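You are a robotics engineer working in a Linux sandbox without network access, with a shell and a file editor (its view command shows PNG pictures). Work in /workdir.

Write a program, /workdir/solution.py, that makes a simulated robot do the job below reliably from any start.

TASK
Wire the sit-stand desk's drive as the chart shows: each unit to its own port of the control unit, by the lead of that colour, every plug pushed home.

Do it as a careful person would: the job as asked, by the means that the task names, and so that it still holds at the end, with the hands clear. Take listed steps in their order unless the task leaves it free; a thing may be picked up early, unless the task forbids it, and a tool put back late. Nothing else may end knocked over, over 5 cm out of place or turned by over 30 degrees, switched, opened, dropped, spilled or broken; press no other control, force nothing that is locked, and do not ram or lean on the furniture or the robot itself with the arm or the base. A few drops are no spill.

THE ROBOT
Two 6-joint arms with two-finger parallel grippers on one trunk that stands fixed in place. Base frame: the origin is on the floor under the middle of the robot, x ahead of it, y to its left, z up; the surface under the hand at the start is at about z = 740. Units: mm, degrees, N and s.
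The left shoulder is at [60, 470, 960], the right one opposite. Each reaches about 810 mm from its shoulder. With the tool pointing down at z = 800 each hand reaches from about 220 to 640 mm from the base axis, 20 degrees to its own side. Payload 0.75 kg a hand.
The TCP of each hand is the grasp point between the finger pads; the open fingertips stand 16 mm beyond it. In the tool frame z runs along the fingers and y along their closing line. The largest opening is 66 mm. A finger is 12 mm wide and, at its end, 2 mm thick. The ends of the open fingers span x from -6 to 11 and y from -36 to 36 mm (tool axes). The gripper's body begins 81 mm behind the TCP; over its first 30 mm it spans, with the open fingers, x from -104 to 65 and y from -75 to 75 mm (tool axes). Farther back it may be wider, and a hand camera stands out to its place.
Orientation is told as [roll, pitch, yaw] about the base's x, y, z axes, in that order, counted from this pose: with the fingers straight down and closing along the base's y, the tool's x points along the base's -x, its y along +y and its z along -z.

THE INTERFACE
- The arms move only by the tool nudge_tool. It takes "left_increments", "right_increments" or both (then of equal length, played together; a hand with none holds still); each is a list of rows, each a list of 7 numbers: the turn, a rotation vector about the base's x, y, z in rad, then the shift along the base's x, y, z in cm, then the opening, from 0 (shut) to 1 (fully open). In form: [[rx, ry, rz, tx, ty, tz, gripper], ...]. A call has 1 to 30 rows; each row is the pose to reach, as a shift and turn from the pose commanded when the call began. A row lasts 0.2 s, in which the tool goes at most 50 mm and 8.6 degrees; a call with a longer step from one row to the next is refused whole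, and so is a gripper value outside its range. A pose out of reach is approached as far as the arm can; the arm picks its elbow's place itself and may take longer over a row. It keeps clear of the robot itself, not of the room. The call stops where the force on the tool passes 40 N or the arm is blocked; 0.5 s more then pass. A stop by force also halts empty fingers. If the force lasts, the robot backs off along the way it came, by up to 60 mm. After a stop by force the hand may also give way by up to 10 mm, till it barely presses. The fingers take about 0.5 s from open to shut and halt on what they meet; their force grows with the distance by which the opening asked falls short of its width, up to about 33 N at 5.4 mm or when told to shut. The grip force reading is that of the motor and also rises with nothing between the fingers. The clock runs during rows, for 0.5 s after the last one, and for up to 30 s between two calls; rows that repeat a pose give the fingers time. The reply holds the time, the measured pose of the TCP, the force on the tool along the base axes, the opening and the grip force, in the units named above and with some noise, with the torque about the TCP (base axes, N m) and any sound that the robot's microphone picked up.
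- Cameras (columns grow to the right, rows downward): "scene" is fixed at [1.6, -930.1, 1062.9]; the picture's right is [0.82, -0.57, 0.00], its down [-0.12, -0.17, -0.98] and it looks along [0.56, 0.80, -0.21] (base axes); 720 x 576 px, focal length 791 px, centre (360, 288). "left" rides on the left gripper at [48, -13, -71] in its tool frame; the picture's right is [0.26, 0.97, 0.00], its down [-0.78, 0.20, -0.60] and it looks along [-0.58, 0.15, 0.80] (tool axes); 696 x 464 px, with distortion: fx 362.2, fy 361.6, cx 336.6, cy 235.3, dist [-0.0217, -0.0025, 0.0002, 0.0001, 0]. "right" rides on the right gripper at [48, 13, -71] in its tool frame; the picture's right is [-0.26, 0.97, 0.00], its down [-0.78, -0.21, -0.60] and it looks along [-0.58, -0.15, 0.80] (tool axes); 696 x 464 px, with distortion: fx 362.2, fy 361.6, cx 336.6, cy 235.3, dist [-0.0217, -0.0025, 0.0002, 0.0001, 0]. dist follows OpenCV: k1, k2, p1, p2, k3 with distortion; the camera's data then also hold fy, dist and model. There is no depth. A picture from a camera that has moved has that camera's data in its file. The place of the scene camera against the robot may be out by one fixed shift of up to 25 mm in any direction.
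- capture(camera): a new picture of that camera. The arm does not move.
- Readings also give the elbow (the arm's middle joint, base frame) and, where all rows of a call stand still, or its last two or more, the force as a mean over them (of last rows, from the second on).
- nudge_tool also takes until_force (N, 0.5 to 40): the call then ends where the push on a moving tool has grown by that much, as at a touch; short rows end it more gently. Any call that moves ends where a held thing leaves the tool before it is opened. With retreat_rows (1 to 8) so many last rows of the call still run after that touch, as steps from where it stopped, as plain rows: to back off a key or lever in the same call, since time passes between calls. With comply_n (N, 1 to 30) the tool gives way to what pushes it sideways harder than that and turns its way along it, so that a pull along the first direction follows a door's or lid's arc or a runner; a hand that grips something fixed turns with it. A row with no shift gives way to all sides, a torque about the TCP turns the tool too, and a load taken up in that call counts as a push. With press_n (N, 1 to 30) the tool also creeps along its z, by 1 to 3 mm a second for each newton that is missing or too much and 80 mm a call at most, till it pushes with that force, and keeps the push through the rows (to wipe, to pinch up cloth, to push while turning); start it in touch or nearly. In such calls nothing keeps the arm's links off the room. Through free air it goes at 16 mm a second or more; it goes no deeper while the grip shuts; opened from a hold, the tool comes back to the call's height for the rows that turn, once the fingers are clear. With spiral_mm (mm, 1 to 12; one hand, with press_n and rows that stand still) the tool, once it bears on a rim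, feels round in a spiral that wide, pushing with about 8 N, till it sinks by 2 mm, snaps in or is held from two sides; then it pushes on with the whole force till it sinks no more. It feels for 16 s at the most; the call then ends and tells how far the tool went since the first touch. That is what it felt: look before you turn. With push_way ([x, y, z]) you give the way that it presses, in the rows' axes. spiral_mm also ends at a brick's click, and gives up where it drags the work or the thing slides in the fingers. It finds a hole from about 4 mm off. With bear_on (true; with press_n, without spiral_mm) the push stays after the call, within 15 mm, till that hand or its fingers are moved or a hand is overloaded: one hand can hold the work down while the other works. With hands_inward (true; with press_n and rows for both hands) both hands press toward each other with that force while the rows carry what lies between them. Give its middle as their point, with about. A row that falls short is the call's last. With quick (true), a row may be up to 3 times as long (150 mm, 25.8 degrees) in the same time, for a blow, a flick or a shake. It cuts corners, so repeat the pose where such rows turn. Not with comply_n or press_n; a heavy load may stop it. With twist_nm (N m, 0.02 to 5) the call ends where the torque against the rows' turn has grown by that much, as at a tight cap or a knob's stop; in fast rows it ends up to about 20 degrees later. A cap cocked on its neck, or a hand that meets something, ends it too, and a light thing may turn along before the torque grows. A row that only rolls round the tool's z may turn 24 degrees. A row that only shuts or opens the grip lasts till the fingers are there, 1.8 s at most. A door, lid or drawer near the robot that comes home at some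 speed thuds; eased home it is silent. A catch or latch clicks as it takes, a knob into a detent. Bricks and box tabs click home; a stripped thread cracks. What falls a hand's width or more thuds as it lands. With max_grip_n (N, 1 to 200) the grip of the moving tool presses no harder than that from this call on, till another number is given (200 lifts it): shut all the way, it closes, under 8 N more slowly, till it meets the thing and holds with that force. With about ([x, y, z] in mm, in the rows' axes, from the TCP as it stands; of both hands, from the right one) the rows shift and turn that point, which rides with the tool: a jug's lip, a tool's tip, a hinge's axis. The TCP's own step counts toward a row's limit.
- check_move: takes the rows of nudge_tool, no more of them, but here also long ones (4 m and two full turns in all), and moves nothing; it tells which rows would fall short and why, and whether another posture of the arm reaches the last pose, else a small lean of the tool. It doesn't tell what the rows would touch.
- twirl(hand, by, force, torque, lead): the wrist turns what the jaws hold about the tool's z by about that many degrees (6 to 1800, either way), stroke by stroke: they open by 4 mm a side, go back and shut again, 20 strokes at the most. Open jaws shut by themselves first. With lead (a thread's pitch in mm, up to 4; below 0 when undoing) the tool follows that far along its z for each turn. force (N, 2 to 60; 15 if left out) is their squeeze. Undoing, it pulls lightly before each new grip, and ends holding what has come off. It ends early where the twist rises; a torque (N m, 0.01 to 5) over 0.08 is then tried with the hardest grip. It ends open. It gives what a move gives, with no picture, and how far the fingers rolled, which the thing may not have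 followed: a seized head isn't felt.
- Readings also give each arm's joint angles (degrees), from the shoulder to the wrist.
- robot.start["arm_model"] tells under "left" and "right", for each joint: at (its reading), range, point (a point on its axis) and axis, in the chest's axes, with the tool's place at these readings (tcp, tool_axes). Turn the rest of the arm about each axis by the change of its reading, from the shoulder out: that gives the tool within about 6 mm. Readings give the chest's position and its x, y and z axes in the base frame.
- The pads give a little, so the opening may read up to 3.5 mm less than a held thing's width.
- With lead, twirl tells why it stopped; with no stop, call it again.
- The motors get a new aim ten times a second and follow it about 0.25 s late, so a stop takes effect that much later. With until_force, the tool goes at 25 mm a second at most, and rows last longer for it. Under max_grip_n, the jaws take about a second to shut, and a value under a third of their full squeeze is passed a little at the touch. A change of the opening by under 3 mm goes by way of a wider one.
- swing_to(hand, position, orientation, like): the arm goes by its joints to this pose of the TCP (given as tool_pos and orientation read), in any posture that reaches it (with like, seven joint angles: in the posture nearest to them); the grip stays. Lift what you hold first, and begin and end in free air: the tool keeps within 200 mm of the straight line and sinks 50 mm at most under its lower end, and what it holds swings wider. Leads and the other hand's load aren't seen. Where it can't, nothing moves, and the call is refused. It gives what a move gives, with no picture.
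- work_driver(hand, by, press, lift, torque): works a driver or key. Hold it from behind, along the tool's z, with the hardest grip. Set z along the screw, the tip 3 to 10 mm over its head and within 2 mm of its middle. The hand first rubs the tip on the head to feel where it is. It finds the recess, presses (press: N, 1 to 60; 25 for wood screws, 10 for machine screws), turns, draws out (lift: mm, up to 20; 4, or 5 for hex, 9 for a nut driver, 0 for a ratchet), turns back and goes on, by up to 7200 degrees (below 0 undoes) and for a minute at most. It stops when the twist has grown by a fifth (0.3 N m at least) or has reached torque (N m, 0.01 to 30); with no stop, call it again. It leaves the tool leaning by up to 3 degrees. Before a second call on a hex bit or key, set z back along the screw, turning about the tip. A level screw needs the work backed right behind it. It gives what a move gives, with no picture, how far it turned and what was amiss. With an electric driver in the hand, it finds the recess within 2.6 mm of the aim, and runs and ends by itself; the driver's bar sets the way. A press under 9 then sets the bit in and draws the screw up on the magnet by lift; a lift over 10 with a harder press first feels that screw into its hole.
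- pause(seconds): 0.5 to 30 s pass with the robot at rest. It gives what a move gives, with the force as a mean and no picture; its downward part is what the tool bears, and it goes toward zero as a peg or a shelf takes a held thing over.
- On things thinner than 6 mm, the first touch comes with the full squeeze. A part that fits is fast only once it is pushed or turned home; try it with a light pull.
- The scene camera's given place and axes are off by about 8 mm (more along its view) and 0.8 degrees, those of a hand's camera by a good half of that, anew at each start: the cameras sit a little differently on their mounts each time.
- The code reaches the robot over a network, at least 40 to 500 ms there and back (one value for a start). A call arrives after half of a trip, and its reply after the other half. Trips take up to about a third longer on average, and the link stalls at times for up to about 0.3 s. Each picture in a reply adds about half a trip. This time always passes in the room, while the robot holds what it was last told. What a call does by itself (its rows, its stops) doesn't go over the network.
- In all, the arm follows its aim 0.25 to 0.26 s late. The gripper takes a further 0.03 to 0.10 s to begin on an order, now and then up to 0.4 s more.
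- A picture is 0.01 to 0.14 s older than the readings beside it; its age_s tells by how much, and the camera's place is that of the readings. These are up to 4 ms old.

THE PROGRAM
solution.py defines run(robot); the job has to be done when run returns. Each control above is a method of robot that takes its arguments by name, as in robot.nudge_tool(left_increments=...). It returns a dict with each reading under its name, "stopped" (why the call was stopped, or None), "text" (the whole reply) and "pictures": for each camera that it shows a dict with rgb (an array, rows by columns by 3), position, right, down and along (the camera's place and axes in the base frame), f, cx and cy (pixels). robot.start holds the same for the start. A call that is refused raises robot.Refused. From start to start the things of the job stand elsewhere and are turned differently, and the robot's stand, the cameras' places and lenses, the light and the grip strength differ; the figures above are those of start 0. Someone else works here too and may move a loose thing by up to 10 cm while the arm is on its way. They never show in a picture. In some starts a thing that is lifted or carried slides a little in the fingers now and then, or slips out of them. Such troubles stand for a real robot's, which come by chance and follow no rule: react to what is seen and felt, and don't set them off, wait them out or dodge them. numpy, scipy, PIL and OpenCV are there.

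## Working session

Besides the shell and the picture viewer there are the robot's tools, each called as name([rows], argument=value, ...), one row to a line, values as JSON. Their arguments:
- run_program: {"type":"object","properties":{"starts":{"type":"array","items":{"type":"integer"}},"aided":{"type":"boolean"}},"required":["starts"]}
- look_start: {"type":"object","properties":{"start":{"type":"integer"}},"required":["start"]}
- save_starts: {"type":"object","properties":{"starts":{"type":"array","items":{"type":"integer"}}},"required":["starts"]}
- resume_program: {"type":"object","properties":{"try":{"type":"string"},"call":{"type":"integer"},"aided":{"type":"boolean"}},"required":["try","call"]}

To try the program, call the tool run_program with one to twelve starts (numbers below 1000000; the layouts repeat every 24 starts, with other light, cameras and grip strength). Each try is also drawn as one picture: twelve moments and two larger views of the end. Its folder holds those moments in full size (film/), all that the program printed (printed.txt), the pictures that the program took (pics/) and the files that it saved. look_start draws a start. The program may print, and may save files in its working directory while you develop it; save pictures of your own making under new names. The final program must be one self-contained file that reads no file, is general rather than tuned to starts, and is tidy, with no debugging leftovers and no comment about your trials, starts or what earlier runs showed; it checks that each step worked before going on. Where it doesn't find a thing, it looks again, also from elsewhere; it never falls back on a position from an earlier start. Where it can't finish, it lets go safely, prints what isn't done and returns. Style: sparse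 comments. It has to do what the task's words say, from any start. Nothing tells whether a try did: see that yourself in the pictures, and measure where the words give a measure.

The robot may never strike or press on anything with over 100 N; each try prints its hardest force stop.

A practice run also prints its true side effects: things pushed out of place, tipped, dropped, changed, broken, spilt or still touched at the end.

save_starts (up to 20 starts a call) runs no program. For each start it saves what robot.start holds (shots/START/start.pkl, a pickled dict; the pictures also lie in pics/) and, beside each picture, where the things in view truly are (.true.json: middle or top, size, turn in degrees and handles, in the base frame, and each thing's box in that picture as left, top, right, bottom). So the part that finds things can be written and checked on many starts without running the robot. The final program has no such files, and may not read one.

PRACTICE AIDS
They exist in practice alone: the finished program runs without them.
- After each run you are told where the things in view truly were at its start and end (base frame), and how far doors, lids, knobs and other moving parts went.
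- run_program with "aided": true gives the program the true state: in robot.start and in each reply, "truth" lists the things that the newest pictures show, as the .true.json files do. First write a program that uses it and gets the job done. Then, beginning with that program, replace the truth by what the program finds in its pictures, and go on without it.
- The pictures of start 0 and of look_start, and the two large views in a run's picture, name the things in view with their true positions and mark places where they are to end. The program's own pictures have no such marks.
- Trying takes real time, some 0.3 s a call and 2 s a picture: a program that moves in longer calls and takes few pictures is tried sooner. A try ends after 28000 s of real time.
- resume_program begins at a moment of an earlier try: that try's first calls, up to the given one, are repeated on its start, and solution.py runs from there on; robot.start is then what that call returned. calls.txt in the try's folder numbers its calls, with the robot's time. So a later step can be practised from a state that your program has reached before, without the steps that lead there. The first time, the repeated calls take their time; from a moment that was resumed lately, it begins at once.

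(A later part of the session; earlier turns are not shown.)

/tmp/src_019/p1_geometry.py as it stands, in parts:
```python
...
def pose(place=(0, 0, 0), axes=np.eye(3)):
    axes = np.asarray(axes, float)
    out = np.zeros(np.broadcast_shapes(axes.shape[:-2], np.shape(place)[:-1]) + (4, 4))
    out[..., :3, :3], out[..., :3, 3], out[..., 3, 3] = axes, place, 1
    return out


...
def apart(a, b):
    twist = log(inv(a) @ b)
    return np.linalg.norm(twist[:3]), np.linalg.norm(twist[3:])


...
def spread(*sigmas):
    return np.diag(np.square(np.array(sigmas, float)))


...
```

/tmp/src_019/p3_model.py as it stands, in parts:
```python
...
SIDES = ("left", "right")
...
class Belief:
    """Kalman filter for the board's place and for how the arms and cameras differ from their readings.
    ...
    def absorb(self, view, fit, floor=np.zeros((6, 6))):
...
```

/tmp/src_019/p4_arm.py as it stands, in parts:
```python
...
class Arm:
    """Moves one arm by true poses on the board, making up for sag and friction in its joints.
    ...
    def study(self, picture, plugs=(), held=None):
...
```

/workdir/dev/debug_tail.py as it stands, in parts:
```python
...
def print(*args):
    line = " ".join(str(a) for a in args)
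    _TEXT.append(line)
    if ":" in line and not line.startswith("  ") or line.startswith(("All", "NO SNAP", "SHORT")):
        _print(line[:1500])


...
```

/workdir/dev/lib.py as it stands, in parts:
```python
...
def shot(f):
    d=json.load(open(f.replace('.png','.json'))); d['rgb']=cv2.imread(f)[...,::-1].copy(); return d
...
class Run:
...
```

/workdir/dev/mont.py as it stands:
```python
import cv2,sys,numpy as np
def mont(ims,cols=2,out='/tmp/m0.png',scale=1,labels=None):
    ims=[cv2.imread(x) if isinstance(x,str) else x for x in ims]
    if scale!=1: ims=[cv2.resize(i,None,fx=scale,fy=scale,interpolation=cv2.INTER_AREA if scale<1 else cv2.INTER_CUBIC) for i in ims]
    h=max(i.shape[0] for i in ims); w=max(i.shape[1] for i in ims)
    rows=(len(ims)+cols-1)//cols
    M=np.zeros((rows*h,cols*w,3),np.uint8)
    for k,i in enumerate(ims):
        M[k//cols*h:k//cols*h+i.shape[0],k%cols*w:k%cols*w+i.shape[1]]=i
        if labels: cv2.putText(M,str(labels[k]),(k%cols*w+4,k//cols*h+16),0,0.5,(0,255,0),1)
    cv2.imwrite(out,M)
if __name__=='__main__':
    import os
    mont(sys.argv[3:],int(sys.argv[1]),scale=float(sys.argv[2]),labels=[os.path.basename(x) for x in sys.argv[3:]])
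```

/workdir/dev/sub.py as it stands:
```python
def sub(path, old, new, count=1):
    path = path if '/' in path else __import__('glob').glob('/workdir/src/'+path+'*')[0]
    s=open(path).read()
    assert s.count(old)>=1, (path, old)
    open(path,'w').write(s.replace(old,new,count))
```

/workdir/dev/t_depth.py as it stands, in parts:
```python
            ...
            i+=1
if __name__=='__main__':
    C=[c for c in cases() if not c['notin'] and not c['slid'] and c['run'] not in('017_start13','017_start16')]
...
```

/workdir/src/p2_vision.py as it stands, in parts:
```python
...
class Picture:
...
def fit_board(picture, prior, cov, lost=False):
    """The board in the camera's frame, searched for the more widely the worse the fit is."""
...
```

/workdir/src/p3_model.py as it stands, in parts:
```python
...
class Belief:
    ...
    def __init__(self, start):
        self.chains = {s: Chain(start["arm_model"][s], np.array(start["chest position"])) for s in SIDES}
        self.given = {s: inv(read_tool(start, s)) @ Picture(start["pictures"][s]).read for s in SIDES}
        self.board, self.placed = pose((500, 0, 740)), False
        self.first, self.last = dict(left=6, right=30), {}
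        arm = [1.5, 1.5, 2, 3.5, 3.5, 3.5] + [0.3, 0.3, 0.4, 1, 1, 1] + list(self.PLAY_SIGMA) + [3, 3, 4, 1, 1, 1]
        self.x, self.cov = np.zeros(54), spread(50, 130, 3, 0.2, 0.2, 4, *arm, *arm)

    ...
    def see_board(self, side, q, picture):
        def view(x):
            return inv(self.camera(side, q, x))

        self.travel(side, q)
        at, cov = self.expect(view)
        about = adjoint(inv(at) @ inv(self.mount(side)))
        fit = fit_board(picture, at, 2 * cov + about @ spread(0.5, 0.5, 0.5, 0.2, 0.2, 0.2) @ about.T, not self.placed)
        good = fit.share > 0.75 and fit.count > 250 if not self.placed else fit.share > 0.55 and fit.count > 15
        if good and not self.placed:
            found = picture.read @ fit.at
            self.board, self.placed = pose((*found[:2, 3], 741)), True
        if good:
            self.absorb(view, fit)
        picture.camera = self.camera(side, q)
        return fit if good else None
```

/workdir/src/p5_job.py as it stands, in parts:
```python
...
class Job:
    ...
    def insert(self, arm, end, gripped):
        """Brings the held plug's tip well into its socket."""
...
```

```bash
cd /workdir && cat src/p4_arm.py && cat src/p2_vision.py
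```

```text
class Setback(Exception):
    """A step didn't work and may be tried again."""


class Arm:
    """Moves one arm by true poses on the board, making up for sag and friction in its joints.

    A Kalman filter learns by how much the command must lead each joint: a passing bias, a share
    for gravity and a share for friction. It also learns where the command itself stands.
    """

    BIAS, SAG, DRAG, AIM = (np.arange(6) + 6 * k for k in range(4))
    FRICTION = np.array([0.14, 0.9, 0.45, 0.15, 0.18, 0.17])
    STIFFNESS = np.array([62, 125, 160, 70, 115, 12]) / 3.283
    JITTER = spread(0.45, 0.45, 0.45, 0.04, 0.04, 0.04)

    def __init__(self, robot, belief, side):
        self.robot, self.belief, self.side, self.chain = robot, belief, side, belief.chains[side]
        self.sign = 1 if side == "left" else -1
        self.snapped = False
        self.take(robot.start)
        self.aim, self.opening = read_tool(robot.start, side), 66.0
        self.lead = np.r_[np.zeros(6), 0, -0.14, -0.12, -1, -1, 0, self.FRICTION, np.zeros(6)]
        self.doubt = spread(*[0.1] * 6, 0, 0.04, 0.04, 0.7, 0.7, 0, *0.25 * self.FRICTION, 6, 6, 8, 1, 1, 1)
        self.way, self.finger_views = np.zeros(6), 0

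    def take(self, reply):
        self.reply, self.gap = reply, reply[self.side + "_finger_gap"]
        self.snapped |= "snap" in str(reply.get("heard"))
        self.q = self.chain.sharpen(read_tool(reply, self.side), np.array(reply[self.side + "_joint angles"])[JOINTS])

    @property
    def tool(self):
        return self.belief.tool(self.side, self.q)

    def command(self, q, way):
        return q + self.lead[self.BIAS] + self.lead[self.SAG] * self.chain.load(q) + self.lead[self.DRAG] * way

    def lose_aim(self, aim):
        self.aim = aim
        self.doubt[self.AIM] = self.doubt[:, self.AIM] = 0
        self.doubt[self.AIM, self.AIM] = np.square([6, 6, 8, 1, 1, 1])

    def send(self, commands, openings, **options):
        """Plays joint commands; tells whether they ran to their end."""
        poses, last = [], self.aim
        for command, opening in zip(commands, openings):
            goal = self.chain.forward(command)
            distance, angle = apart(last, goal)
            parts = int(max(distance / 48, angle / 8.3)) + 1
            poses += [(blend(last, goal, (k + 1) / parts), opening) for k in range(parts)]
            last = goal
        for first in range(0, len(poses), 30):
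            rows = [[*Rotation.from_matrix(at[:3, :3] @ self.aim[:3, :3].T).as_rotvec(),
                     *(at[:3, 3] - self.aim[:3, 3]) / 10, opening / 66] for at, opening in poses[first:first + 30]]
            self.take(self.robot.nudge_tool(**{self.side + "_increments": np.array(rows).tolist()}, **options))
            self.aim, self.opening = poses[first:first + 30][-1]
            if self.reply["stopped"] or "out of reach" in self.reply["text"]:
                self.lose_aim(read_tool(self.reply, self.side))
                return False
        return True

    def route(self, goals, pace):
        path, at = [self.q], self.tool
        for n, goal in enumerate(goals):
            distance, angle = apart(at, goal)
            steps = int(max(distance / pace, angle / 6)) + 1
            shares = list(np.arange(1, steps + 1) / steps)
            if n == len(goals) - 1 and distance / steps > 6:
                shares.insert(-1, 1 - 0.25 / steps)
            for share in shares:
                q = self.belief.joints(self.side, blend(at, goal, share), path[-1])
                if q is None or self.chain.stretch(q) > 603 or (np.abs(q[3:]) > (172, 120, 172)).any():
                    raise Setback("out of reach")
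                path.append(q)
            at = goal

    def move(self, *goals, opening=None, pace=35, free=True):
        """Straight lines through the goals."""
        path = self.route(goals, pace)
        way, run, commands = np.zeros(6), np.zeros(6), []
        for before, q in zip(path, path[1:]):
            step = q - before
            turned = (np.abs(step) > 0.025 / (len(path) - 1)) & (np.sign(step) != way)
            way, run = np.where(turned, np.sign(step), way), np.where(turned, 0, run) + np.abs(step)
            commands.append(self.command(q, way))
        if len(commands) > 2:
            commands.append(commands[-1])
        self.way, travel = way, np.abs(path[-1] - path[0])
        self.doubt[self.BIAS, self.BIAS] += (0.002 * travel.sum() + 0.008) ** 2
        self.doubt[self.DRAG, self.DRAG] += ((0.0003 * travel.sum() + 0.002) * self.FRICTION) ** 2
        if not self.send(commands, [self.opening if opening is None else opening] * len(commands)):
            raise Setback(self.reply["stopped"] or "out of reach")
        if free:
            direct, moved = run > np.abs(np.diff(path, axis=0)).sum(0) - 0.05, self.q - path[0]
            sliding = np.where(np.abs(moved) > 0.06, np.sign(moved), way)
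            self.learn(commands[-1], np.where(direct, sliding, way * (run > 0.8)))

    def learn(self, command, way):
        """Joints that were sliding tell their lead."""
        into = np.linalg.inv(self.chain.slope(self.q))
        aimed = into @ np.block([[self.aim[:3, :3].T, np.zeros((3, 3))], [np.zeros((3, 3)), np.eye(3)]])
        told = way != 0
        slope = np.hstack([np.eye(6), np.diag(self.chain.load(self.q)), np.diag(way), -aimed])[told]
        noise = (into @ self.JITTER @ into.T + 0.03 ** 2 * np.eye(6))[told][:, told]
        gain = self.doubt @ slope.T @ np.linalg.inv(slope @ self.doubt @ slope.T + noise)
        self.lead += gain @ (command - self.command(self.q, way))[told]
        self.doubt -= gain @ slope @ self.doubt
        self.lead[self.DRAG] = np.clip(self.lead[self.DRAG], 0.5 * self.FRICTION, 2 * self.FRICTION)
        self.aim = shifted(self.aim @ exp(self.lead[self.AIM] * (0, 0, 0, 1, 1, 1)), *self.lead[self.AIM[:3]])
        self.lead[self.AIM] = 0

    def push(self, held, force, goal=None):
        """Bends the joints so that they push along the held plug's axis, steering toward a goal if there is one.

        The friction of a stretched arm counts toward the force stop, so its shoulder and elbow are
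        left standing under a hard push and the other joints do the work.
        """
        slope = adjoint(inv(held)) @ self.chain.slope(self.q)
        way = np.clip(15 * np.linalg.solve(slope, np.eye(6)[0]), -1, 1) * (0 if goal is None else np.copysign(1, force))
        drag = np.linalg.norm(np.linalg.solve(slope.T, self.STIFFNESS * self.lead[self.DRAG] * way)[:3])
        if goal is None or abs(force) + drag > 28:
            q, way = self.q, way * np.clip((24 - abs(force)) / (drag + 1), 0, 1)
        else:
            q = self.route([goal], 50)[-1]
        back = np.zeros(2) if goal is None else np.clip((inv(self.tool @ held) @ goal @ held)[1:3, 3], -3, 3)
        load = np.r_[force, min(abs(force), 10) * back * (0.2, 0.1)]
        self.way, command = way, self.command(q, way) + load @ slope[:3] / self.STIFFNESS
        before = self.chain.solve(self.aim, self.q)
        return self.send([command if before is None else (before + command) / 2, command, command], [self.opening] * 3)

    def grip(self, opening):
        self.take(self.robot.nudge_tool(**{self.side + "_increments": [[0] * 6 + [opening / 66]] * 3}))
        self.opening = opening
        if self.reply["stopped"]:
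            self.lose_aim(read_tool(self.reply, self.side))

    def look(self, plugs=(), held=None):
        """A picture with the camera's true place. Plugs on the board and in the hand are masked."""
        picture = Picture(self.robot.capture(camera=self.side)["pictures"][self.side])
        self.q = self.chain.sharpen(picture.read @ inv(self.belief.given[self.side]), self.q)
        return self.study(picture, plugs, held)

    def study(self, picture, plugs=(), held=None):
        if self.gap > 60 and self.finger_views < 3:
            self.finger_views += self.belief.see_fingers(self.side, picture, self.gap)
        tool = inv(self.belief.mount(self.side))
        picture.fingers = picture.silhouette(tool, finger_hulls(self.gap), 4)
        picture.covered = picture.fingers.copy()
        for colour, at in [(colour, inv(self.tool) @ at) for colour, at in plugs] + [held] * bool(held):
            picture.covered |= picture.silhouette(tool @ at, plug_hull(colour), 5)
        picture.board = self.belief.see_board(self.side, self.q, picture)
        return picture


# How each colour stands out from the table, as weights on the square roots of red, green and blue.
TINTS = {
    "black": (-0.6, -0.6, -0.6),
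    "white": (1.6, 1.6, 1.6),
    "red": (2.6, -2.6, 0.0),
    "yellow": (1.0, 1.0, -2.0),
    "blue": (-2.6, 0.0, 2.6),
}
RANDOM = np.random.default_rng(0)


def ramp(x, low, high):
    return np.clip((x - low) / (high - low), 0, 1)


def hues(tone):
    """How well each pixel matches each lead's colour, from 0 to 1."""
    grey = tone.mean(-1) + 1e-3
    a, b = (tone[..., 0] - tone[..., 1]) / grey, (tone[..., 1] - tone[..., 2]) / grey
    plain = 1 - ramp(np.hypot(a, b), 0.1, 0.2)
    return {
        "red": ramp(a - b, 0.12, 0.32),
        "yellow": ramp(b - 1.5 * a, 0.1, 0.25),
        "blue": ramp(-b, 0.08, 0.2),
        "black": plain * (1 - ramp(grey, 0.66, 0.8)),
        "white": plain * ramp(grey, 1.01, 1.07),
    }


class Picture:
    def __init__(self, shot):
        self.rgb = np.asarray(shot["rgb"])
        self.size = np.array(self.rgb.shape[1::-1])
        self.focal = np.array([shot["f"], shot.get("fy", shot["f"])])
        self.centre = np.array([shot["cx"], shot["cy"]])
        self.dist = np.array(shot.get("dist", np.zeros(5)), float)
        axes = Rotation.from_matrix(np.array([shot["right"], shot["down"], shot["along"]], float).T).as_matrix()
        self.read = pose(shot["position"], axes)
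        self.covered = np.zeros(self.rgb.shape[:2], np.uint8)
        self.camera = None
        self.balance(np.percentile(self.rgb[:120].reshape(-1, 3), 70, axis=0))

    def balance(self, table):
        self.tone = cv2.GaussianBlur(np.sqrt(self.rgb / table).astype(np.float32), (0, 0), 0.7)

    def project(self, points):
        xy = points[..., :2] / np.maximum(points[..., 2:], 5)
        x, y = xy[..., 0], xy[..., 1]
        k1, k2, p1, p2, k3 = self.dist
        r = np.minimum(x * x + y * y, 2.5)
        scale = 1 + r * (k1 + r * (k2 + r * k3))
        bent = np.stack([x * scale + 2 * p1 * x * y + p2 * (r + 2 * x * x),
                         y * scale + p1 * (r + 2 * y * y) + 2 * p2 * x * y], -1)
        return bent * self.focal + self.centre

    def sample(self, image, uv):
        flat = uv.reshape(-1, uv.shape[-2], 2).astype(np.float32)
        got = cv2.remap(image, flat, None, cv2.INTER_LINEAR, borderMode=cv2.BORDER_REPLICATE)
        return got.reshape(uv.shape[:-1] + image.shape[2:])

    def shows(self, uv, covered=None):
        inside = ((uv > 2) & (uv < self.size - 3)).all(-1)
        u, v = np.moveaxis(np.clip(uv, 0, self.size - 1).astype(int), -1, 0)
        return inside & ((self.covered if covered is None else covered)[v, u] == 0)

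    def silhouette(self, at, hulls, margin):
        mask = np.zeros_like(self.covered)
        for hull in hulls:
            points = apply(at, hull)
            if (points[:, 2] > 10).any():
                outline = cv2.convexHull(np.clip(self.project(points), -4000, 4000).astype(np.int32))
                cv2.fillConvexPoly(mask, outline, 1)
        kernel = cv2.getStructuringElement(cv2.MORPH_ELLIPSE, (2 * abs(margin) + 1,) * 2)
        return (cv2.dilate if margin > 0 else cv2.erode)(mask, kernel)

    def tint(self, colour):
        return self.tone @ np.array(TINTS[colour], np.float32)

    def shades(self):
        red, green, blue = np.moveaxis(self.tone, -1, 0)
        light = green + 0.02
        warm = (red - blue) / light
        plain = 1 - ramp(np.abs(warm), 0.1, 0.2)
        return {
            "wood": ramp(warm, 0.12, 0.22) * (1 - ramp(warm, 0.5, 0.62)) * ramp(light, 0.35, 0.5),
            "yellow": ramp(warm, 0.5, 0.62) * ramp(light, 0.45, 0.6) * (1 - ramp(red / light, 1.3, 1.45)),
            "dark": 1 - ramp(light, 0.58, 0.72),
            "pale": plain * ramp(light, 0.58, 0.72),
        }


class Fit:
    """A shape's pose in the camera's frame, fitted to the edges in one picture."""

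    def __init__(self, picture, shape, prior, cov, colour=None, covered=None, farthest=520):
        self.picture, self.shape, self.prior, self.cov = picture, shape, prior, cov
        self.colour, self.covered, self.farthest = colour, covered, farthest
        self.at, self.info, self.pull = prior, np.zeros((6, 6)), np.zeros(6)
        self.share, self.count, self.score = 0.0, 0, 0.0

    def visible(self):
        points, along, out, kind, weight, rows = self.shape.edges(inv(self.at)[:3, 3])
        seen = apply(self.at, points)
        uv = self.picture.project(seen)
        ok = self.picture.shows(uv, self.covered) & (seen[:, 2] > 25) & (np.linalg.norm(seen, axis=1) < self.farthest)
        run = unit(self.picture.project(apply(self.at, points + 0.2 * along)) - uv)
        normal = run[:, ::-1] * (-1, 1)
        outward = ((self.picture.project(apply(self.at, points + 0.2 * out)) - uv) * normal).sum(1)
        normal *= np.where(outward < 0, -1, 1)[:, None]
        return [x[ok] for x in (points, uv, run, normal, kind, weight, rows)]

    def search(self, score, levels, count=500, cov=None):
        """Narrowing random search; score(poses, level) rates many poses at once."""
        root = np.linalg.cholesky(self.cov if cov is None else cov)
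        start, best = self.at, np.zeros((1, 6))
        for n, level in enumerate(levels):
            if n == 0:
                trials = RANDOM.normal(size=(3 * count, 6))
            else:
                scatter = np.linalg.cholesky(np.cov(best.T) * 0.3 + np.eye(6) * (0.3 * 0.6 ** n) ** 2)
                trials = best[RANDOM.integers(len(best), size=count)] + RANDOM.normal(size=(count, 6)) @ scatter.T
            trials = np.vstack([best, trials])
            rating = score(start @ exp(trials @ root.T), level) - 0.003 * (trials ** 2).sum(1)
            order = np.argsort(-rating)[:20]
            best, self.score = trials[order], rating[order[0]]
        self.at = start @ exp(root @ best[0])
        return self

    def search_outline(self, levels, count=400, cov=None, cap=0.35):
        points, _, _, normal, kind, weight, _ = self.visible()
        points, normal, weight = (x[kind == OUTLINE] for x in (points, normal, weight))
        if len(points) < 10:
            return self
        tint = self.picture.tint(self.colour)
        blurred = {level: cv2.GaussianBlur(tint, (0, 0), 0.5 * level) for level in set(levels)}

        def score(poses, level):
            uv = self.picture.project(apply(poses, points))
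            inner, outer = (self.picture.sample(blurred[level], uv + k * level * normal) for k in (-1, 1))
            rise = np.tanh((inner - outer) / cap) * self.picture.shows(uv, self.covered)
            return rise @ weight / weight.sum()

        return self.search(score, levels, count, cov)

    def search_edges(self, levels, count=1000):
        """Like search_outline, but faint and inner edges count too."""
        points, _, _, normal, kind, weight, _ = self.visible()
        if len(points) < 10:
            return self
        blurred = {level: cv2.GaussianBlur(self.picture.tone, (0, 0), 0.5 * level) for level in set(levels)}
        tint, weight = unit(np.array(TINTS[self.colour], np.float32)), np.where(kind == OUTLINE, 1, 2) * weight

        def score(poses, level):
            uv = self.picture.project(apply(poses, points))
            inner, outer = (self.picture.sample(blurred[level], uv + k * level * normal) for k in (-0.7, 0.7))
            size = np.linalg.norm(inner - outer, axis=-1)
            rise = np.tanh(np.where(kind == OUTLINE, np.maximum((inner - outer) @ tint, 0.5 * size), size) / 0.1)
            return np.where(self.picture.shows(uv, self.covered), rise, 0.3) @ weight / weight.sum()

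        return self.search(score, levels, count)

    def search_steps(self, levels, count=300, cov=None):
        points, _, _, normal, kind, weight, _ = self.visible()
        chosen = RANDOM.permutation(np.nonzero((kind == STEP) & (weight > 0.4))[0])[:260]
        if len(chosen) < 10:
            return self
        points, normal = points[chosen], normal[chosen]
        blurred = {level: cv2.GaussianBlur(self.picture.tone, (0, 0), 0.5 * level) for level in set(levels)}

        def score(poses, level):
            uv = self.picture.project(apply(poses, points))
            inner, outer = (self.picture.sample(blurred[level], uv + k * level * normal) for k in (-0.7, 0.7))
            rise = np.tanh(np.linalg.norm(inner - outer, axis=-1) / 0.25)
            return 3 * np.where(self.picture.shows(uv, self.covered), rise, 0.3).mean(1)

        return self.search(score, levels, count, cov)

    def match(self, reach):
        points, uv, run, normal, kind, weight, rows = self.visible()
        if len(points) == 0:
            return points, uv, normal, weight, rows
        steps = np.arange(-reach - 2, reach + 2.1, 0.5)
        line = uv[:, None] + steps[:, None] * normal[:, None]
        tone = sum(self.picture.sample(self.picture.tone, line + k * run[:, None]) for k in (-1.3, 0, 1.3)) / 3
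        change = tone[:, 2:-6] - tone[:, 6:-2]
        strength = np.linalg.norm(change, axis=2)
        if self.colour:
            signed = change @ unit(np.array(TINTS[self.colour]))
            strength = np.where(kind[:, None] == OUTLINE, np.maximum(signed, 0.4 * strength), strength)
        before, after = tone[:, :-8], tone[:, 8:]
        ridge = 3 * (tone[:, 4:-4] - 0.5 * np.maximum(before, after) - 0.25 * (before + after)).mean(2)
        strength, steps = np.where(kind[:, None] == RIM, ridge, strength), steps[4:-4]
        left, mid, right = strength[:, :-2], strength[:, 1:-1], strength[:, 2:]
        peaks = np.where((mid >= left) & (mid > right), np.maximum(mid, 0), 0)
        k = np.argmax(np.sqrt(peaks) * np.exp(-0.5 * (steps[1:-1] / (0.9 * reach)) ** 2), axis=1)
        left, mid, right, peak = (x[np.arange(len(k)), k] for x in (left, mid, right, peaks))
        offset = steps[k + 1] + 0.25 * np.clip((left - right) / np.minimum(left - 2 * mid + right, -1e-6), -2, 2)
        return points, uv + offset[:, None] * normal, normal, weight * ramp(peak, 0.015, 0.07), rows

    def refine(self, reaches):
        stiff = np.linalg.inv(self.cov)
        nudges = exp(0.01 * np.eye(6))
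        for reach in reaches:
            points, target, normal, weight, self.rows = self.match(reach)
            self.count = len(points)
            if self.count < 8:
                self.share = 0.0
                break
            for _ in range(3):
                uv = self.picture.project(apply(self.at, points))
                slope = ((self.picture.project(apply(self.at @ nudges, points)) - uv) * normal).sum(2).T / 0.01
                self.miss = ((target - uv) * normal).sum(1)
                trust = weight / (1 + (self.miss / max(0.3 * reach, 0.7)) ** 2) * min(1, 3 / reach)
                trust *= min(1, 100 / (trust.sum() + 1e-6))
                self.info = slope.T @ (slope * trust[:, None])
                pull = slope.T @ (trust * self.miss)
                step = np.linalg.solve(self.info + stiff, pull + stiff @ log(inv(self.at) @ self.prior))
                self.at, self.pull = self.at @ exp(step), pull - self.info @ step
            self.good = (np.abs(self.miss) < 1.0) & (weight > 0)
            full = self.shape.rows[self.rows, 15]
            self.share = float((np.minimum(weight / 0.15, full) * self.good).sum() / full.sum())
        return self

    def strain(self):
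        """How far the fit has left its prior, in standard deviations."""
        away = log(inv(self.prior) @ self.at)
        return float(np.sqrt(away @ np.linalg.solve(self.cov, away)))

    def search_board(self, levels=(12, 9, 6, 4, 3, 2), count=900):
        points, _, shade = PATCHES
        picture, maps = self.picture, self.picture.shades()
        near = np.linalg.norm(apply(self.at, points), axis=1) < self.farthest + 100
        chosen = RANDOM.permutation(np.nonzero(near)[0])[:420]
        worth = {"wood": 1.0, "yellow": 2.0, "dark": 1.0, "pale": 0.5}

        def score(poses, level):
            total = 0
            for name, image in maps.items():
                part = points[chosen[shade[chosen] == name]]
                if len(part):
                    votes = np.where(picture.covered, 0, 2 * image - 1).astype(np.float32)
                    votes = np.pad(cv2.GaussianBlur(votes, (0, 0), 0.6 * level), 1)
                    total = total + worth[name] * picture.sample(votes, picture.project(apply(poses, part)) + 1).sum(1)
            return 3 * total / len(chosen)

        return self.search(score, levels, count) if len(chosen) > 20 else self


def fit_board(picture, prior, cov, lost=False):
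    """The board in the camera's frame, searched for the more widely the worse the fit is."""
    best = Fit(picture, BOARD, prior, cov).refine((8, 6, 4, 3, 2, 2))
    for attempt in range(8 if lost else 2):
        if best.share > (0.84 if lost else 0.72) and not (lost and attempt == 0):
            break
        fit = Fit(picture, BOARD, prior, cov, farthest=620 if lost else 520)
        if lost and attempt % 4 == 0:
            fit.search_board(count=600)
        elif attempt:
            fit.at = best.at
        points = fit.visible()[0]
        if len(points) < 30:
            continue
        centre = np.median(points, axis=0)
        about, sight = adjoint(pose(centre)), np.r_[12 * unit(centre - inv(fit.at)[:3, 3]), 0, 0, 0]
        near = about @ spread(4, 4, 4, 2, 4, 1.5) @ about.T + np.outer(sight, sight)
        if not lost:
            near = np.linalg.inv(np.linalg.inv(near) + np.linalg.inv(4 * cov))
        fit.search_steps((6, 5, 4, 3, 2, 2), cov=near)
        best = max(best, fit.refine((3, 3, 2, 2)), key=lambda f: f.share * min(f.count, 400))
    return best


def lying(colour, x, y, yaw):
    return pose((x, y, TABLE_Z + PLUGS[colour][0][2] / 2), euler(yaw=yaw))


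def fit_plug(picture, colour, prior, cov, levels=(6, 4, 3, 2), covered=None, thorough=False):
    """A plug in the camera's frame. Its cov counts from the middle of its body."""
    about = adjoint(pose(MIDDLE))
    fit = Fit(picture, PLUG_SHAPES[colour], prior, about @ cov @ about.T, colour, covered)
    return (fit.search_edges((6, 5, 4, 3, 2)) if thorough else fit.search_outline(levels, count=250)).refine((3, 2, 2))


def fit_seated(picture, colour, socket, out, droop=0):
    """A plug that stands so far out of its socket, in the camera's frame."""
    prior = inv(picture.camera) @ socket @ pose(axes=euler(pitch=-droop)) @ pose((-out, 0, 0))
    about = adjoint(pose((out, 0, 0)))
    cov = spread(1, 0.5, 1, 2, 7, 3) if droop else spread(0.3, 0.4, 0.3, 1.5, 1.2, 2.5)
    fit = Fit(picture, SEATED_SHAPES[colour], prior, about @ cov @ about.T, colour, picture.fingers)
    return fit.search_edges((6, 5, 4, 3, 2) if droop else (4, 3, 2, 2), 600 if droop else 250).refine((3, 2, 2))


def seat_gap(picture, colour, socket):
    """How far a plug that looks seated still stands out of its socket, mm."""
    prior = inv(picture.camera) @ shifted(socket, -0.8)
    fit = Fit(picture, SEATED_SHAPES[colour], prior, spread(1, 0.3, 0.2, 1.5, 1.2, 2.5), colour, picture.fingers)
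    fit.search_edges((4, 3, 2, 2), 300).refine((3, 2, 2))
    return -(picture.camera @ fit.at)[0, 3] if fit.share > 0.6 else 0.0


def between(a, b):
    return np.linalg.norm(middle(a) - middle(b))


def distinct(sightings):
    kept = []
    for sure, at in sorted(sightings, key=lambda sighting: -sighting[0]):
        if all(between(at, other) > 15 for _, other in kept):
            kept.append((sure, at))
    return kept


class Plan:
    """The table in front of the board as seen from above, one cell a millimetre."""

    ORIGIN, SHAPE = np.array([-300, -640]), (390, 1280)

    def __init__(self, picture):
        self.picture = picture
        cells = np.moveaxis(np.indices(self.SHAPE), 0, -1) + self.ORIGIN
        seen = apply(inv(picture.camera), np.dstack([cells, np.full(self.SHAPE, 8.0)]))
        uv = picture.project(seen)
        x, y = cells[..., 0], np.abs(cells[..., 1])
        near = (seen[..., 2] > 30) & (np.linalg.norm(seen, axis=2) < 470)
        self.seen = picture.shows(uv) & near & ((x < -2) | (y > 461))
        bare = self.seen & (x > -260) & (x < -2) & (y < 520)
        if bare.sum() > 500:
            picture.balance(np.percentile(picture.sample(picture.rgb, uv)[bare], 60, axis=0))
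        tone = picture.sample(picture.tone, uv)
        grey = np.where(self.seen, np.clip(150 * tone.mean(2), 0, 255), 150).astype(np.uint8)
        filled = cv2.morphologyEx(cv2.medianBlur(grey, 5), cv2.MORPH_CLOSE, np.ones((21, 21), np.uint8))
        tone /= np.clip(cv2.medianBlur(filled, 61) / 150, 0.72, 1.2)[..., None]
        self.hues = {colour: (match * self.seen).astype(np.float32) for colour, match in hues(tone).items()}

    def guesses(self, colour):
        """Likely places of plugs: thick spots of that colour, with the best fitting heading."""
        match = self.hues[colour]
        thick = cv2.distanceTransform((cv2.medianBlur(match, 3) > 0.5).astype(np.uint8), cv2.DIST_L2, 5)
        votes = np.pad((2 * match - 1) * self.seen, 60).astype(np.float32)
        half = PLUGS[colour][0][1] / 2
        x, y = np.mgrid[-42:43, -42:43]
        for _ in range(10):
            i, j = np.unravel_index(np.argmax(thick), thick.shape)
            if thick[i, j] < 5:
                return
            cv2.circle(thick, (int(j), int(i)), 17, 0, -1)
            found = []
            for yaw in range(-180, 180, 12):
                c, s = np.cos(np.radians(yaw)), np.sin(np.radians(yaw))
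                along, across = c * x + s * y, np.abs(c * y - s * x)
                body = (np.abs(along) < 14) & (across < half)
                tail = (along < -14) & (along > -38) & (across < 2.5)
                ring = (along > -36) & (along < 26) & (across < half + 8) & ~body & ~((along < 0) & (across < 6))
                model = body / body.sum() + 0.4 * tail / tail.sum() - ring / ring.sum()
                rating = cv2.matchTemplate(votes[i + 6:i + 115, j + 6:j + 115], model.astype(np.float32), cv2.TM_CCORR)
                di, dj = np.unravel_index(np.argmax(rating), rating.shape)
                place = self.ORIGIN + (i + di - 12, j + dj - 12) - MIDDLE[0] * np.array([c, s])
                found.append((rating[di, dj] + 0.08 * c, *place, yaw))
            rating, *where = max(found)
            if rating > 1.0:
                yield rating, lying(colour, *where)

    def plugs(self, colour):
        """Plugs of that colour, each with how sure it is."""
        picture, found = self.picture, []
        for rating, guess in self.guesses(colour):
            fit = fit_plug(picture, colour, inv(picture.camera) @ guess, spread(3, 3, 1.2, 5, 3, 7))
            if fit.count > 40 and fit.share > 0.45 and rating > 1.2:
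                found.append((fit.share * rating, picture.camera @ fit.at))
        return distinct(found)
```

```bash
cd /workdir && cat dev/t_s44.py dev/lib.py dev/sec.sh dev/t_white.py; ls runs | tail -15; ls dev
```

```text
exec(open('/workdir/dev/lib.py').read())
r=Run(sys.argv[1]); ims=[];labs=[]
for n in map(int,sys.argv[2].split(',')):
    pic,p=r.pic(n); plan=Plan(pic); im=canvas(pic,.8)
    print(n,p['side'],p['board'],p['jump'])
    for rating,guess in plan.guesses('black'):
        fit=fit_plug(pic,'black',inv(pic.camera)@guess,spread(3,3,1.2,5,3,7)); at=pic.camera@fit.at
        print('   %.2f %.2f'%(rating,fit.share),fit.count,at[:3,3],angles(at)); overlay(im,fit,(0,255,0) if fit.share>.45 and rating>1.2 else (0,0,255))
    ims.append(im); labs.append(str(n))
mont(ims,2,scale=1,labels=labs)
import glob,os,sys,json,pickle
for f in sorted(glob.glob('/workdir/src/p*.py')): exec(compile(open(f).read(),f,'exec'))
sys.path.insert(0,'/workdir/dev')
from mont import mont
np.set_printoptions(suppress=True,precision=2,linewidth=200)
def shot(f):
    d=json.load(open(f.replace('.png','.json'))); d['rgb']=cv2.imread(f)[...,::-1].copy(); return d
def canvas(pic,gamma=.7): return np.ascontiguousarray((255*(pic.rgb[...,::-1]/255.)**gamma).astype(np.uint8))
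def overlay(im,fit,col=(0,255,0),s=1):
    for u in fit.visible()[1]: cv2.circle(im,tuple(np.round((u+.5)*s-.5).astype(int)),1,col,-1) if s>1 else cv2.rectangle(im,tuple(np.round(u).astype(int)),tuple(np.round(u).astype(int)+[1,0]),col)
    return im
def outline(im,mask,col=(255,0,255)):
    cv2.drawContours(im,cv2.findContours(mask,cv2.RETR_LIST,cv2.CHAIN_APPROX_NONE)[0],-1,col,1); return im
def toolpose(r,side): return pose(r[side+'_tool_pos'],euler(*r[side+'_orientation'])@DOWN)
def start_pic(i,side):
    st=pickle.load(open(f'/workdir/shots/{i}/start.pkl','rb'))
    pic=Picture(st['pictures'][side]); given=inv(toolpose(st,side))@pic.read
    Ad=adjoint(given); cov=Ad@spread(3,3,4,1,1,1)@Ad.T
    f=Fit(pic,finger_shape(st[side+'_finger_gap']),inv(given),cov,'black')
    f.search_outline((12,8,6,4,3,2),cap=.15).refine((4,3,2,2))
    pic.covered=pic.silhouette(f.at,finger_hulls(st[side+'_finger_gap']),4)
    return st,pic,f
def torques(chain,r,side,mean=False):
    at=read_tool(r,side); q=chain.sharpen(at,np.array(r[side+'_joint angles'])[JOINTS]); S=chain.slope(q); R=at[:3,:3]
    F=np.array(r.get(side+'_mean force',r[side+'_contact_force']) if mean else r[side+'_contact_force']); T=np.array(r[side+'_ft_torque'])
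    return q,-(S[:3].T@(R.T@F)*180/np.pi/1000+S[3:].T@(R.T@T))
def commands(LOG,side,chain):
    aim=read_tool(LOG[0][2],side); out={}
    for i,(n,k,r) in enumerate(LOG):
        if n=='nudge_tool' and side+'_increments' in k:
            row=np.array(k[side+'_increments'][-1]); aim=pose(aim[:3,3]+10*row[3:6],Rotation.from_rotvec(row[:3]).as_matrix()@aim[:3,:3])
            if r['stopped']: aim=read_tool(r,side)
        if n!='capture': out[i]=chain.solve(aim,np.array(r[side+'_joint angles'])[JOINTS])
    return out
class Run:
    def __init__(self,name):
        self.dir=f'/workdir/runs/{name}'; self.LOG,self.MOVES,self.PICS=pickle.load(open(self.dir+'/log.pkl','rb'))
        self.files=[f for f in sorted(glob.glob(self.dir+'/pics/*.png'),key=lambda f:int(os.path.basename(f).split('_')[0])) if '/000_' not in f]
        self.by={p['n']:p for p in self.PICS if p['n']}
    def pic(self,n):
        p=self.by[n]; pic=Picture(shot(self.files[n-1])); pic.camera=p['camera']; tool=inv(p['mount'])
        pic.fingers=pic.silhouette(tool,finger_hulls(p['gap']),4); pic.covered=pic.fingers.copy()
        for c,at in p['plugs']: pic.covered|=pic.silhouette(inv(pic.camera)@at,plug_hull(c),5)
        return pic,p
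def zoom(pic,fits,centre,half=(110,90),s=2,gamma=.55):
    im=cv2.resize(canvas(pic,gamma),None,fx=s,fy=s,interpolation=cv2.INTER_CUBIC)
    for f,col in zip(fits,((0,255,0),(0,0,255),(255,0,0))): overlay(im,f,col,s)
    u,v=np.clip(np.array(centre).astype(int),half,pic.size-half)
    return im[(v-half[1])*s:(v+half[1])*s,(u-half[0])*s:(u+half[0])*s]
sec () 
{ 
    awk -v n="$2" -v k="${3:-1}" '/^====/{on=($0~n); if(on)c++; on=on&&c==k} on' runs/$1/debug.txt | grep -v -E "^   board" | sed 's/(the readings.*//; s/np.float64//g' | cut -c1-140
}
exec(open('/workdir/dev/lib.py').read())
import re
ims=[];labs=[]
for d in sorted(glob.glob('/workdir/runs/'+sys.argv[1])):
    name=os.path.basename(d); r=Run(name); L=open(d+'/debug.txt').read().split('\n')
    last={};pic=None;snaps={};cur=None
    for l in L:
        if l.startswith('   [pic'): pic=int(l.split()[1][:-1])
        if l.startswith('===='): cur=re.match(r'==== (.*) (\w+) (left|right) (\d+)',l)[1]
        if 'heard' in l: snaps[cur]=snaps.get(cur,[])+[l.split('heard: ')[1].strip("']")]
        if l.startswith('seat'): m=re.match(r'seat (.*) (True|False) \[(.*?)\]',l); last[m[1]]=(pic,m[2],np.array(m[3].split(),float))
    odd={k:snaps.get(k) for k in last if snaps.get(k)!=['snap']}
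    print(name,'not one snap:',odd,'least margin %.2f'%min(v[2][0]-v[2][1:].max() for v in last.values()))
    for k,y in (('USB',-20),('charge pad',-190)):
        p,_=r.pic(last[k][0]); uv=p.project(apply(inv(p.camera),[(-5,y,42)]))[0]
        ims.append(zoom(p,[],uv,(55,55),2,.8)); labs.append(name[9:]+' '+k)
mont(ims,6,scale=1,labels=labs)
019_start36
019_start38
019_start40
020_start26
020_start30
020_start31
020_start37
020_start39
020_start41
020_start42
020_start43
020_start44
020_start45
020_start46
020_start47
a1.py
a2.py
a3.py
ba0.py
ba1.py
ba2.py
ba3.py
ba4.py
ba5.py
base0.py
debug_tail.py
fing.py
fing2.py
fing3.py
geo0.py
kin0.py
layouts.py
lib.py
mont.py
pics.py
pushes.py
reach.py
sec.sh
shoves.py
sub.py
t_behind.py
t_board.py
t_chk2.py
t_choose.py
t_depth.py
t_depth2.py
t_dims.py
t_dims2.py
t_est.py
t_fing.py
t_firm.py
t_gapx.py
t_hand.py
t_mnt.py
t_mount.py
t_mount2.py
t_mount3.py
t_near.py
t_near2.py
t_order.py
t_plug.py
t_s44.py
t_seat.py
t_seat2.py
t_seat3.py
t_slid2.py
t_slip.py
t_stiff.py
t_stiff2.py
t_stiff3.py
t_white.py
t_x.py
```

```bash
cd /workdir && cat dev/debug_tail.py && cat > dev/t_bd.py <<'EOF'
exec(open('/workdir/dev/lib.py').read())
for d in sorted(glob.glob('/workdir/runs/'+sys.argv[1])):
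    r=Run(os.path.basename(d))
    s=''.join((p['side'][0] if p['board'] else p['side'][0].upper()+'!') for p in r.PICS[:9])
    bad=[p['n'] for p in r.PICS[9:] if not p['board']]
    print(os.path.basename(d),s,len(r.PICS),'later bad:',bad)
EOF
python3 dev/t_bd.py '01[89]_*'; python3 dev/t_bd.py '020_*'
```

```text
import pickle as _pickle
import traceback as _traceback
np.set_printoptions(suppress=True, precision=2, linewidth=200)
_LOG, _MOVES, _TEXT, _print = [], [], [], print
Arm.force = property(lambda self: np.array(self.reply[self.side + "_contact_force"]))


def print(*args):
    line = " ".join(str(a) for a in args)
    _TEXT.append(line)
    if ":" in line and not line.startswith("  ") or line.startswith(("All", "NO SNAP", "SHORT")):
        _print(line[:1500])


class _Recorder:
    def __init__(self, robot):
        self.robot, self.Refused, self.start = robot, robot.Refused, robot.start
        _LOG.append(("start", {}, self.slim(robot.start)))

    def slim(self, reply):
        out = dict(reply)
        out["pictures"] = {k: {a: b for a, b in v.items() if a != "rgb"} for k, v in reply.get("pictures", {}).items()}
        return out

    def __getattr__(self, name):
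        def call(**kw):
            reply = getattr(self.robot, name)(**kw)
            _LOG.append((name, kw, self.slim(reply)))
            if name == "capture":
                print("   [pic %d]" % sum(l[0] == "capture" for l in _LOG), "call", len(_LOG) - 1, kw["camera"])
            else:
                extra = [t for t in reply["text"].split("chest axes")[1].split("\n")[1:] if not t.startswith("stops so")]
                if extra:
                    print("   !!", len(_LOG) - 1, reply["clock"], extra)
            return reply
        return call


_send, _run = Arm.send, run


def _logged_send(self, commands, openings, **options):
    before = self.q
    ok = _send(self, commands, openings, **options)
    _MOVES.append(dict(side=self.side, u=commands[-1], way=self.way, before=before, q=self.q, lead=self.lead.copy(), call=len(_LOG) - 1,
                       tool=self.tool, base=self.belief.base(), force=self.force, free=self.command(self.q, self.way)))
    return ok


Arm.send = _logged_send
_study, _PICS = Arm.study, []


def _logged_study(self, picture, plugs=(), held=None):
    before = self.tool
    _study(self, picture, plugs, held)
    _PICS.append(dict(n=sum(l[0] == "capture" for l in _LOG), call=len(_LOG) - 1, side=self.side, q=self.q, camera=picture.camera, mount=self.belief.mount(self.side),
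                      gap=self.gap, held=held, plugs=list(plugs), jump=log(inv(before) @ self.tool), board=picture.board and (picture.board.share, picture.board.count)))
    if not picture.board or np.abs(_PICS[-1]["jump"][:3]).max() > 1:
        print("   board", _PICS[-1]["board"], _PICS[-1]["jump"])
    return picture


Arm.study = _logged_study


def run(robot):
    try:
        _run(_Recorder(robot))
    except Exception:
        print(_traceback.format_exc()[-1400:])
    finally:
        open("debug.txt", "w").write("\n".join(_TEXT))
        _pickle.dump((_LOG, _MOVES, _PICS), open("log.pkl", "wb"))
018_start13 lR!lllrrrr 91 later bad: []
018_start15 lrlllrrrl 93 later bad: []
018_start2 lrlllrrrl 88 later bad: []
018_start21 lrlllrrrl 92 later bad: []
018_start22 lrlllrrrr 94 later bad: [61, 67]
018_start23 lR!lllR!R!rr 95 later bad: [78]
018_start6 lrlllrrrl 94 later bad: []
018_start7 lrlllrrrl 109 later bad: []
019_start24 lrllrrrrr 99 later bad: [68]
019_start25 lrlllrrrr 97 later bad: [65]
019_start27 lrllrrrrr 91 later bad: []
019_start28 lrlllrrrl 93 later bad: []
019_start29 lrlllrrrr 107 later bad: [62]
019_start32 lrllrrrrr 106 later bad: []
019_start33 lrlllrrrl 95 later bad: []
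019_start34 lR!lllR!R!rl 116 later bad: [96]
019_start35 lR!lllR!R!rl 96 later bad: []
019_start36 lrlllrrrl 94 later bad: []
019_start38 lrllrrrrr 93 later bad: [71]
019_start40 lrllrrrrr 93 later bad: []
020_start26 lrlllrrrl 94 later bad: []
020_start30 lR!lllrrrl 98 later bad: []
020_start31 lrlllrrrl 91 later bad: []
020_start37 lrlllrrrr 97 later bad: []
020_start39 lrlllrrrl 310 later bad: []
020_start41 lrlllrrrr 111 later bad: [72]
020_start42 lrllrrrrr 97 later bad: []
020_start43 lR!llrrrrr 97 later bad: []
020_start44 lR!llR!rrrr 119 later bad: [76, 81]
020_start45 lrlllrrrl 92 later bad: []
020_start46 lrlllrrrr 105 later bad: [70, 76]
020_start47 lR!lllR!R!rr 104 later bad: [86]
```

```bash
cd /workdir && ls runs/020_start44/pics | head -8 && cat > dev/t_rep.py <<'EOF'
exec(open('/workdir/dev/lib.py').read())
import time
class Rb: pass
def replay(name,N=9,verbose=True):
    r=Run(name); st=dict(r.LOG[0][2]); st['pictures']={s:shot(f'{r.dir}/pics/000_{s}.png') for s in SIDES}
    rb=Rb(); rb.start=st; b=Belief(st); arms={s:Arm(rb,b,s) for s in SIDES}; out=[]
    for p in r.PICS[:N]:
        a=arms[p['side']]; a.q,a.gap=p['q'],p['gap']
        pic=Picture(shot(r.files[p['n']-1]) if p['n'] else st['pictures'][p['side']])
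        t=time.time(); a.study(pic); out.append((p,pic,time.time()-t))
    return r,b,out
if __name__=='__main__':
  for name in sys.argv[1].split(','):
    for d in sorted(glob.glob('/workdir/runs/'+name)):
        r,b,out=replay(os.path.basename(d))
        print(os.path.basename(d),' '.join(p['side'][0]+('%.2f/%d'%(pic.board.share,pic.board.count) if pic.board else '!!!!') for p,pic,t in out),'t %.1f'%max(t for *_,t in out),
          'dcam',np.array([apart(pic.camera,p['camera'])[0] for p,pic,t in out]).round(0))
EOF
python3 dev/t_rep.py 020_start44,020_start47,019_start34,019_start35,018_start23
```

```text
000_left.json
000_left.png
000_right.json
000_right.png
000_scene.json
000_scene.png
004_left.json
004_left.png
020_start44 l0.95/726 r!!!! l0.93/652 l0.83/300 r!!!! r0.91/681 r0.91/315 r0.93/561 r0.94/592 t 1.2 dcam [0. 0. 0. 0. 0. 0. 0. 0. 0.]
020_start47 l0.95/709 r!!!! l0.97/605 l0.95/686 l0.89/342 r!!!! r!!!! r0.91/280 r0.80/336 t 1.2 dcam [0. 0. 0. 0. 0. 0. 0. 0. 0.]
019_start34 l!!!! r0.87/754 l0.95/564 l0.90/639 l0.86/312 r0.94/603 r0.90/682 r0.94/343 l0.86/774 t 3.9 dcam [62. 18.  1.  0.  1. 12. 16.  1.  0.]
019_start35 l0.88/647 r!!!! l0.96/565 l0.87/646 l0.86/288 r0.98/684 r0.89/749 r0.93/356 l0.90/706 t 2.6 dcam [0. 0. 0. 0. 0. 9. 9. 1. 0.]
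018_start23 l0.94/721 r!!!! l0.96/565 l0.89/623 l0.87/222 r!!!! r!!!! r0.90/271 r0.90/451 t 1.1 dcam [0. 0. 0. 0. 0. 0. 0. 0. 0.]
```

```bash
cd /workdir && cp -r src /tmp/src_020 && python3 - <<'EOF'
import sys; sys.path.insert(0,'dev')
from sub import sub
sub('p3','''        self.board, self.placed = pose((500, 0, 740)), False
''','''        self.board, self.lost = pose((500, 0, 740)), set(SIDES)
''')
sub('p3','''        fit = fit_board(picture, at, 2 * cov + about @ spread(0.5, 0.5, 0.5, 0.2, 0.2, 0.2) @ about.T, not self.placed)
        good = fit.share > 0.75 and fit.count > 250 if not self.placed else fit.share > 0.55 and fit.count > 15
        if good and not self.placed:
            found = picture.read @ fit.at
            self.board, self.placed = pose((*found[:2, 3], 741)), True
        if good:
            self.absorb(view, fit)
''','''        lost = side in self.lost
        fit = fit_board(picture, at, 2 * cov + about @ spread(0.5, 0.5, 0.5, 0.2, 0.2, 0.2) @ about.T, lost)
        good = fit.share > 0.75 and fit.count > 250 if lost else fit.share > 0.55 and fit.count > 15
        if good:
            if len(self.lost) == len(SIDES):
                self.board = pose((*(picture.read @ fit.at)[:2, 3], 741))
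            self.lost.discard(side)
            self.absorb(view, fit)
''')
EOF
python3 dev/t_rep.py 020_start44,020_start47,019_start34,019_start35,018_start23,018_start13,020_start30,020_start43
```

```text
020_start44 l0.95/726 r0.94/730 l0.93/651 l0.83/300 r0.95/631 r0.90/681 r0.91/315 r0.92/560 r0.94/591 t 1.3 dcam [ 0. 12.  0.  0. 10.  1.  1.  0.  0.]
020_start47 l0.95/709 r0.93/760 l0.97/605 l0.95/685 l0.89/342 r0.90/708 r0.89/633 r0.91/280 r0.80/337 t 1.2 dcam [0. 6. 0. 0. 0. 6. 7. 1. 0.]
019_start34 l0.77/594 r0.84/807 l0.96/564 l0.90/639 l0.87/311 r0.94/604 r0.90/682 r0.93/343 l0.86/773 t 3.7 dcam [ 0. 17.  0.  0.  0. 12. 16.  1.  0.]
019_start35 l0.88/647 r0.93/645 l0.96/565 l0.88/646 l0.86/288 r0.97/683 r0.89/749 r0.93/356 l0.91/706 t 1.0 dcam [ 0. 18.  1.  0.  0.  9.  9.  1.  0.]
018_start23 l0.94/721 r0.87/749 l0.95/565 l0.89/623 l0.87/222 r0.91/651 r0.86/628 r0.91/271 r0.91/451 t 1.1 dcam [ 0. 10.  0.  0.  0.  6.  7.  2.  0.]
018_start13 l0.86/577 r0.91/697 l0.94/660 l0.92/705 l0.85/339 r0.92/721 r0.90/711 r0.92/322 r0.87/480 t 1.4 dcam [ 0. 10.  0.  0.  0.  1.  0.  0.  0.]
020_start30 l0.87/689 r0.95/775 l0.97/594 l0.90/650 l0.92/293 r0.93/675 r0.91/672 r0.89/300 l0.92/431 t 1.5 dcam [0. 3. 0. 0. 0. 0. 0. 0. 0.]
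020_start43 l0.90/688 r0.94/756 l0.93/706 l0.85/337 r0.96/682 r0.92/671 r0.92/283 r0.98/590 r0.91/678 t 1.5 dcam [ 0. 10.  0.  0.  1.  0.  0.  0.  0.]
```

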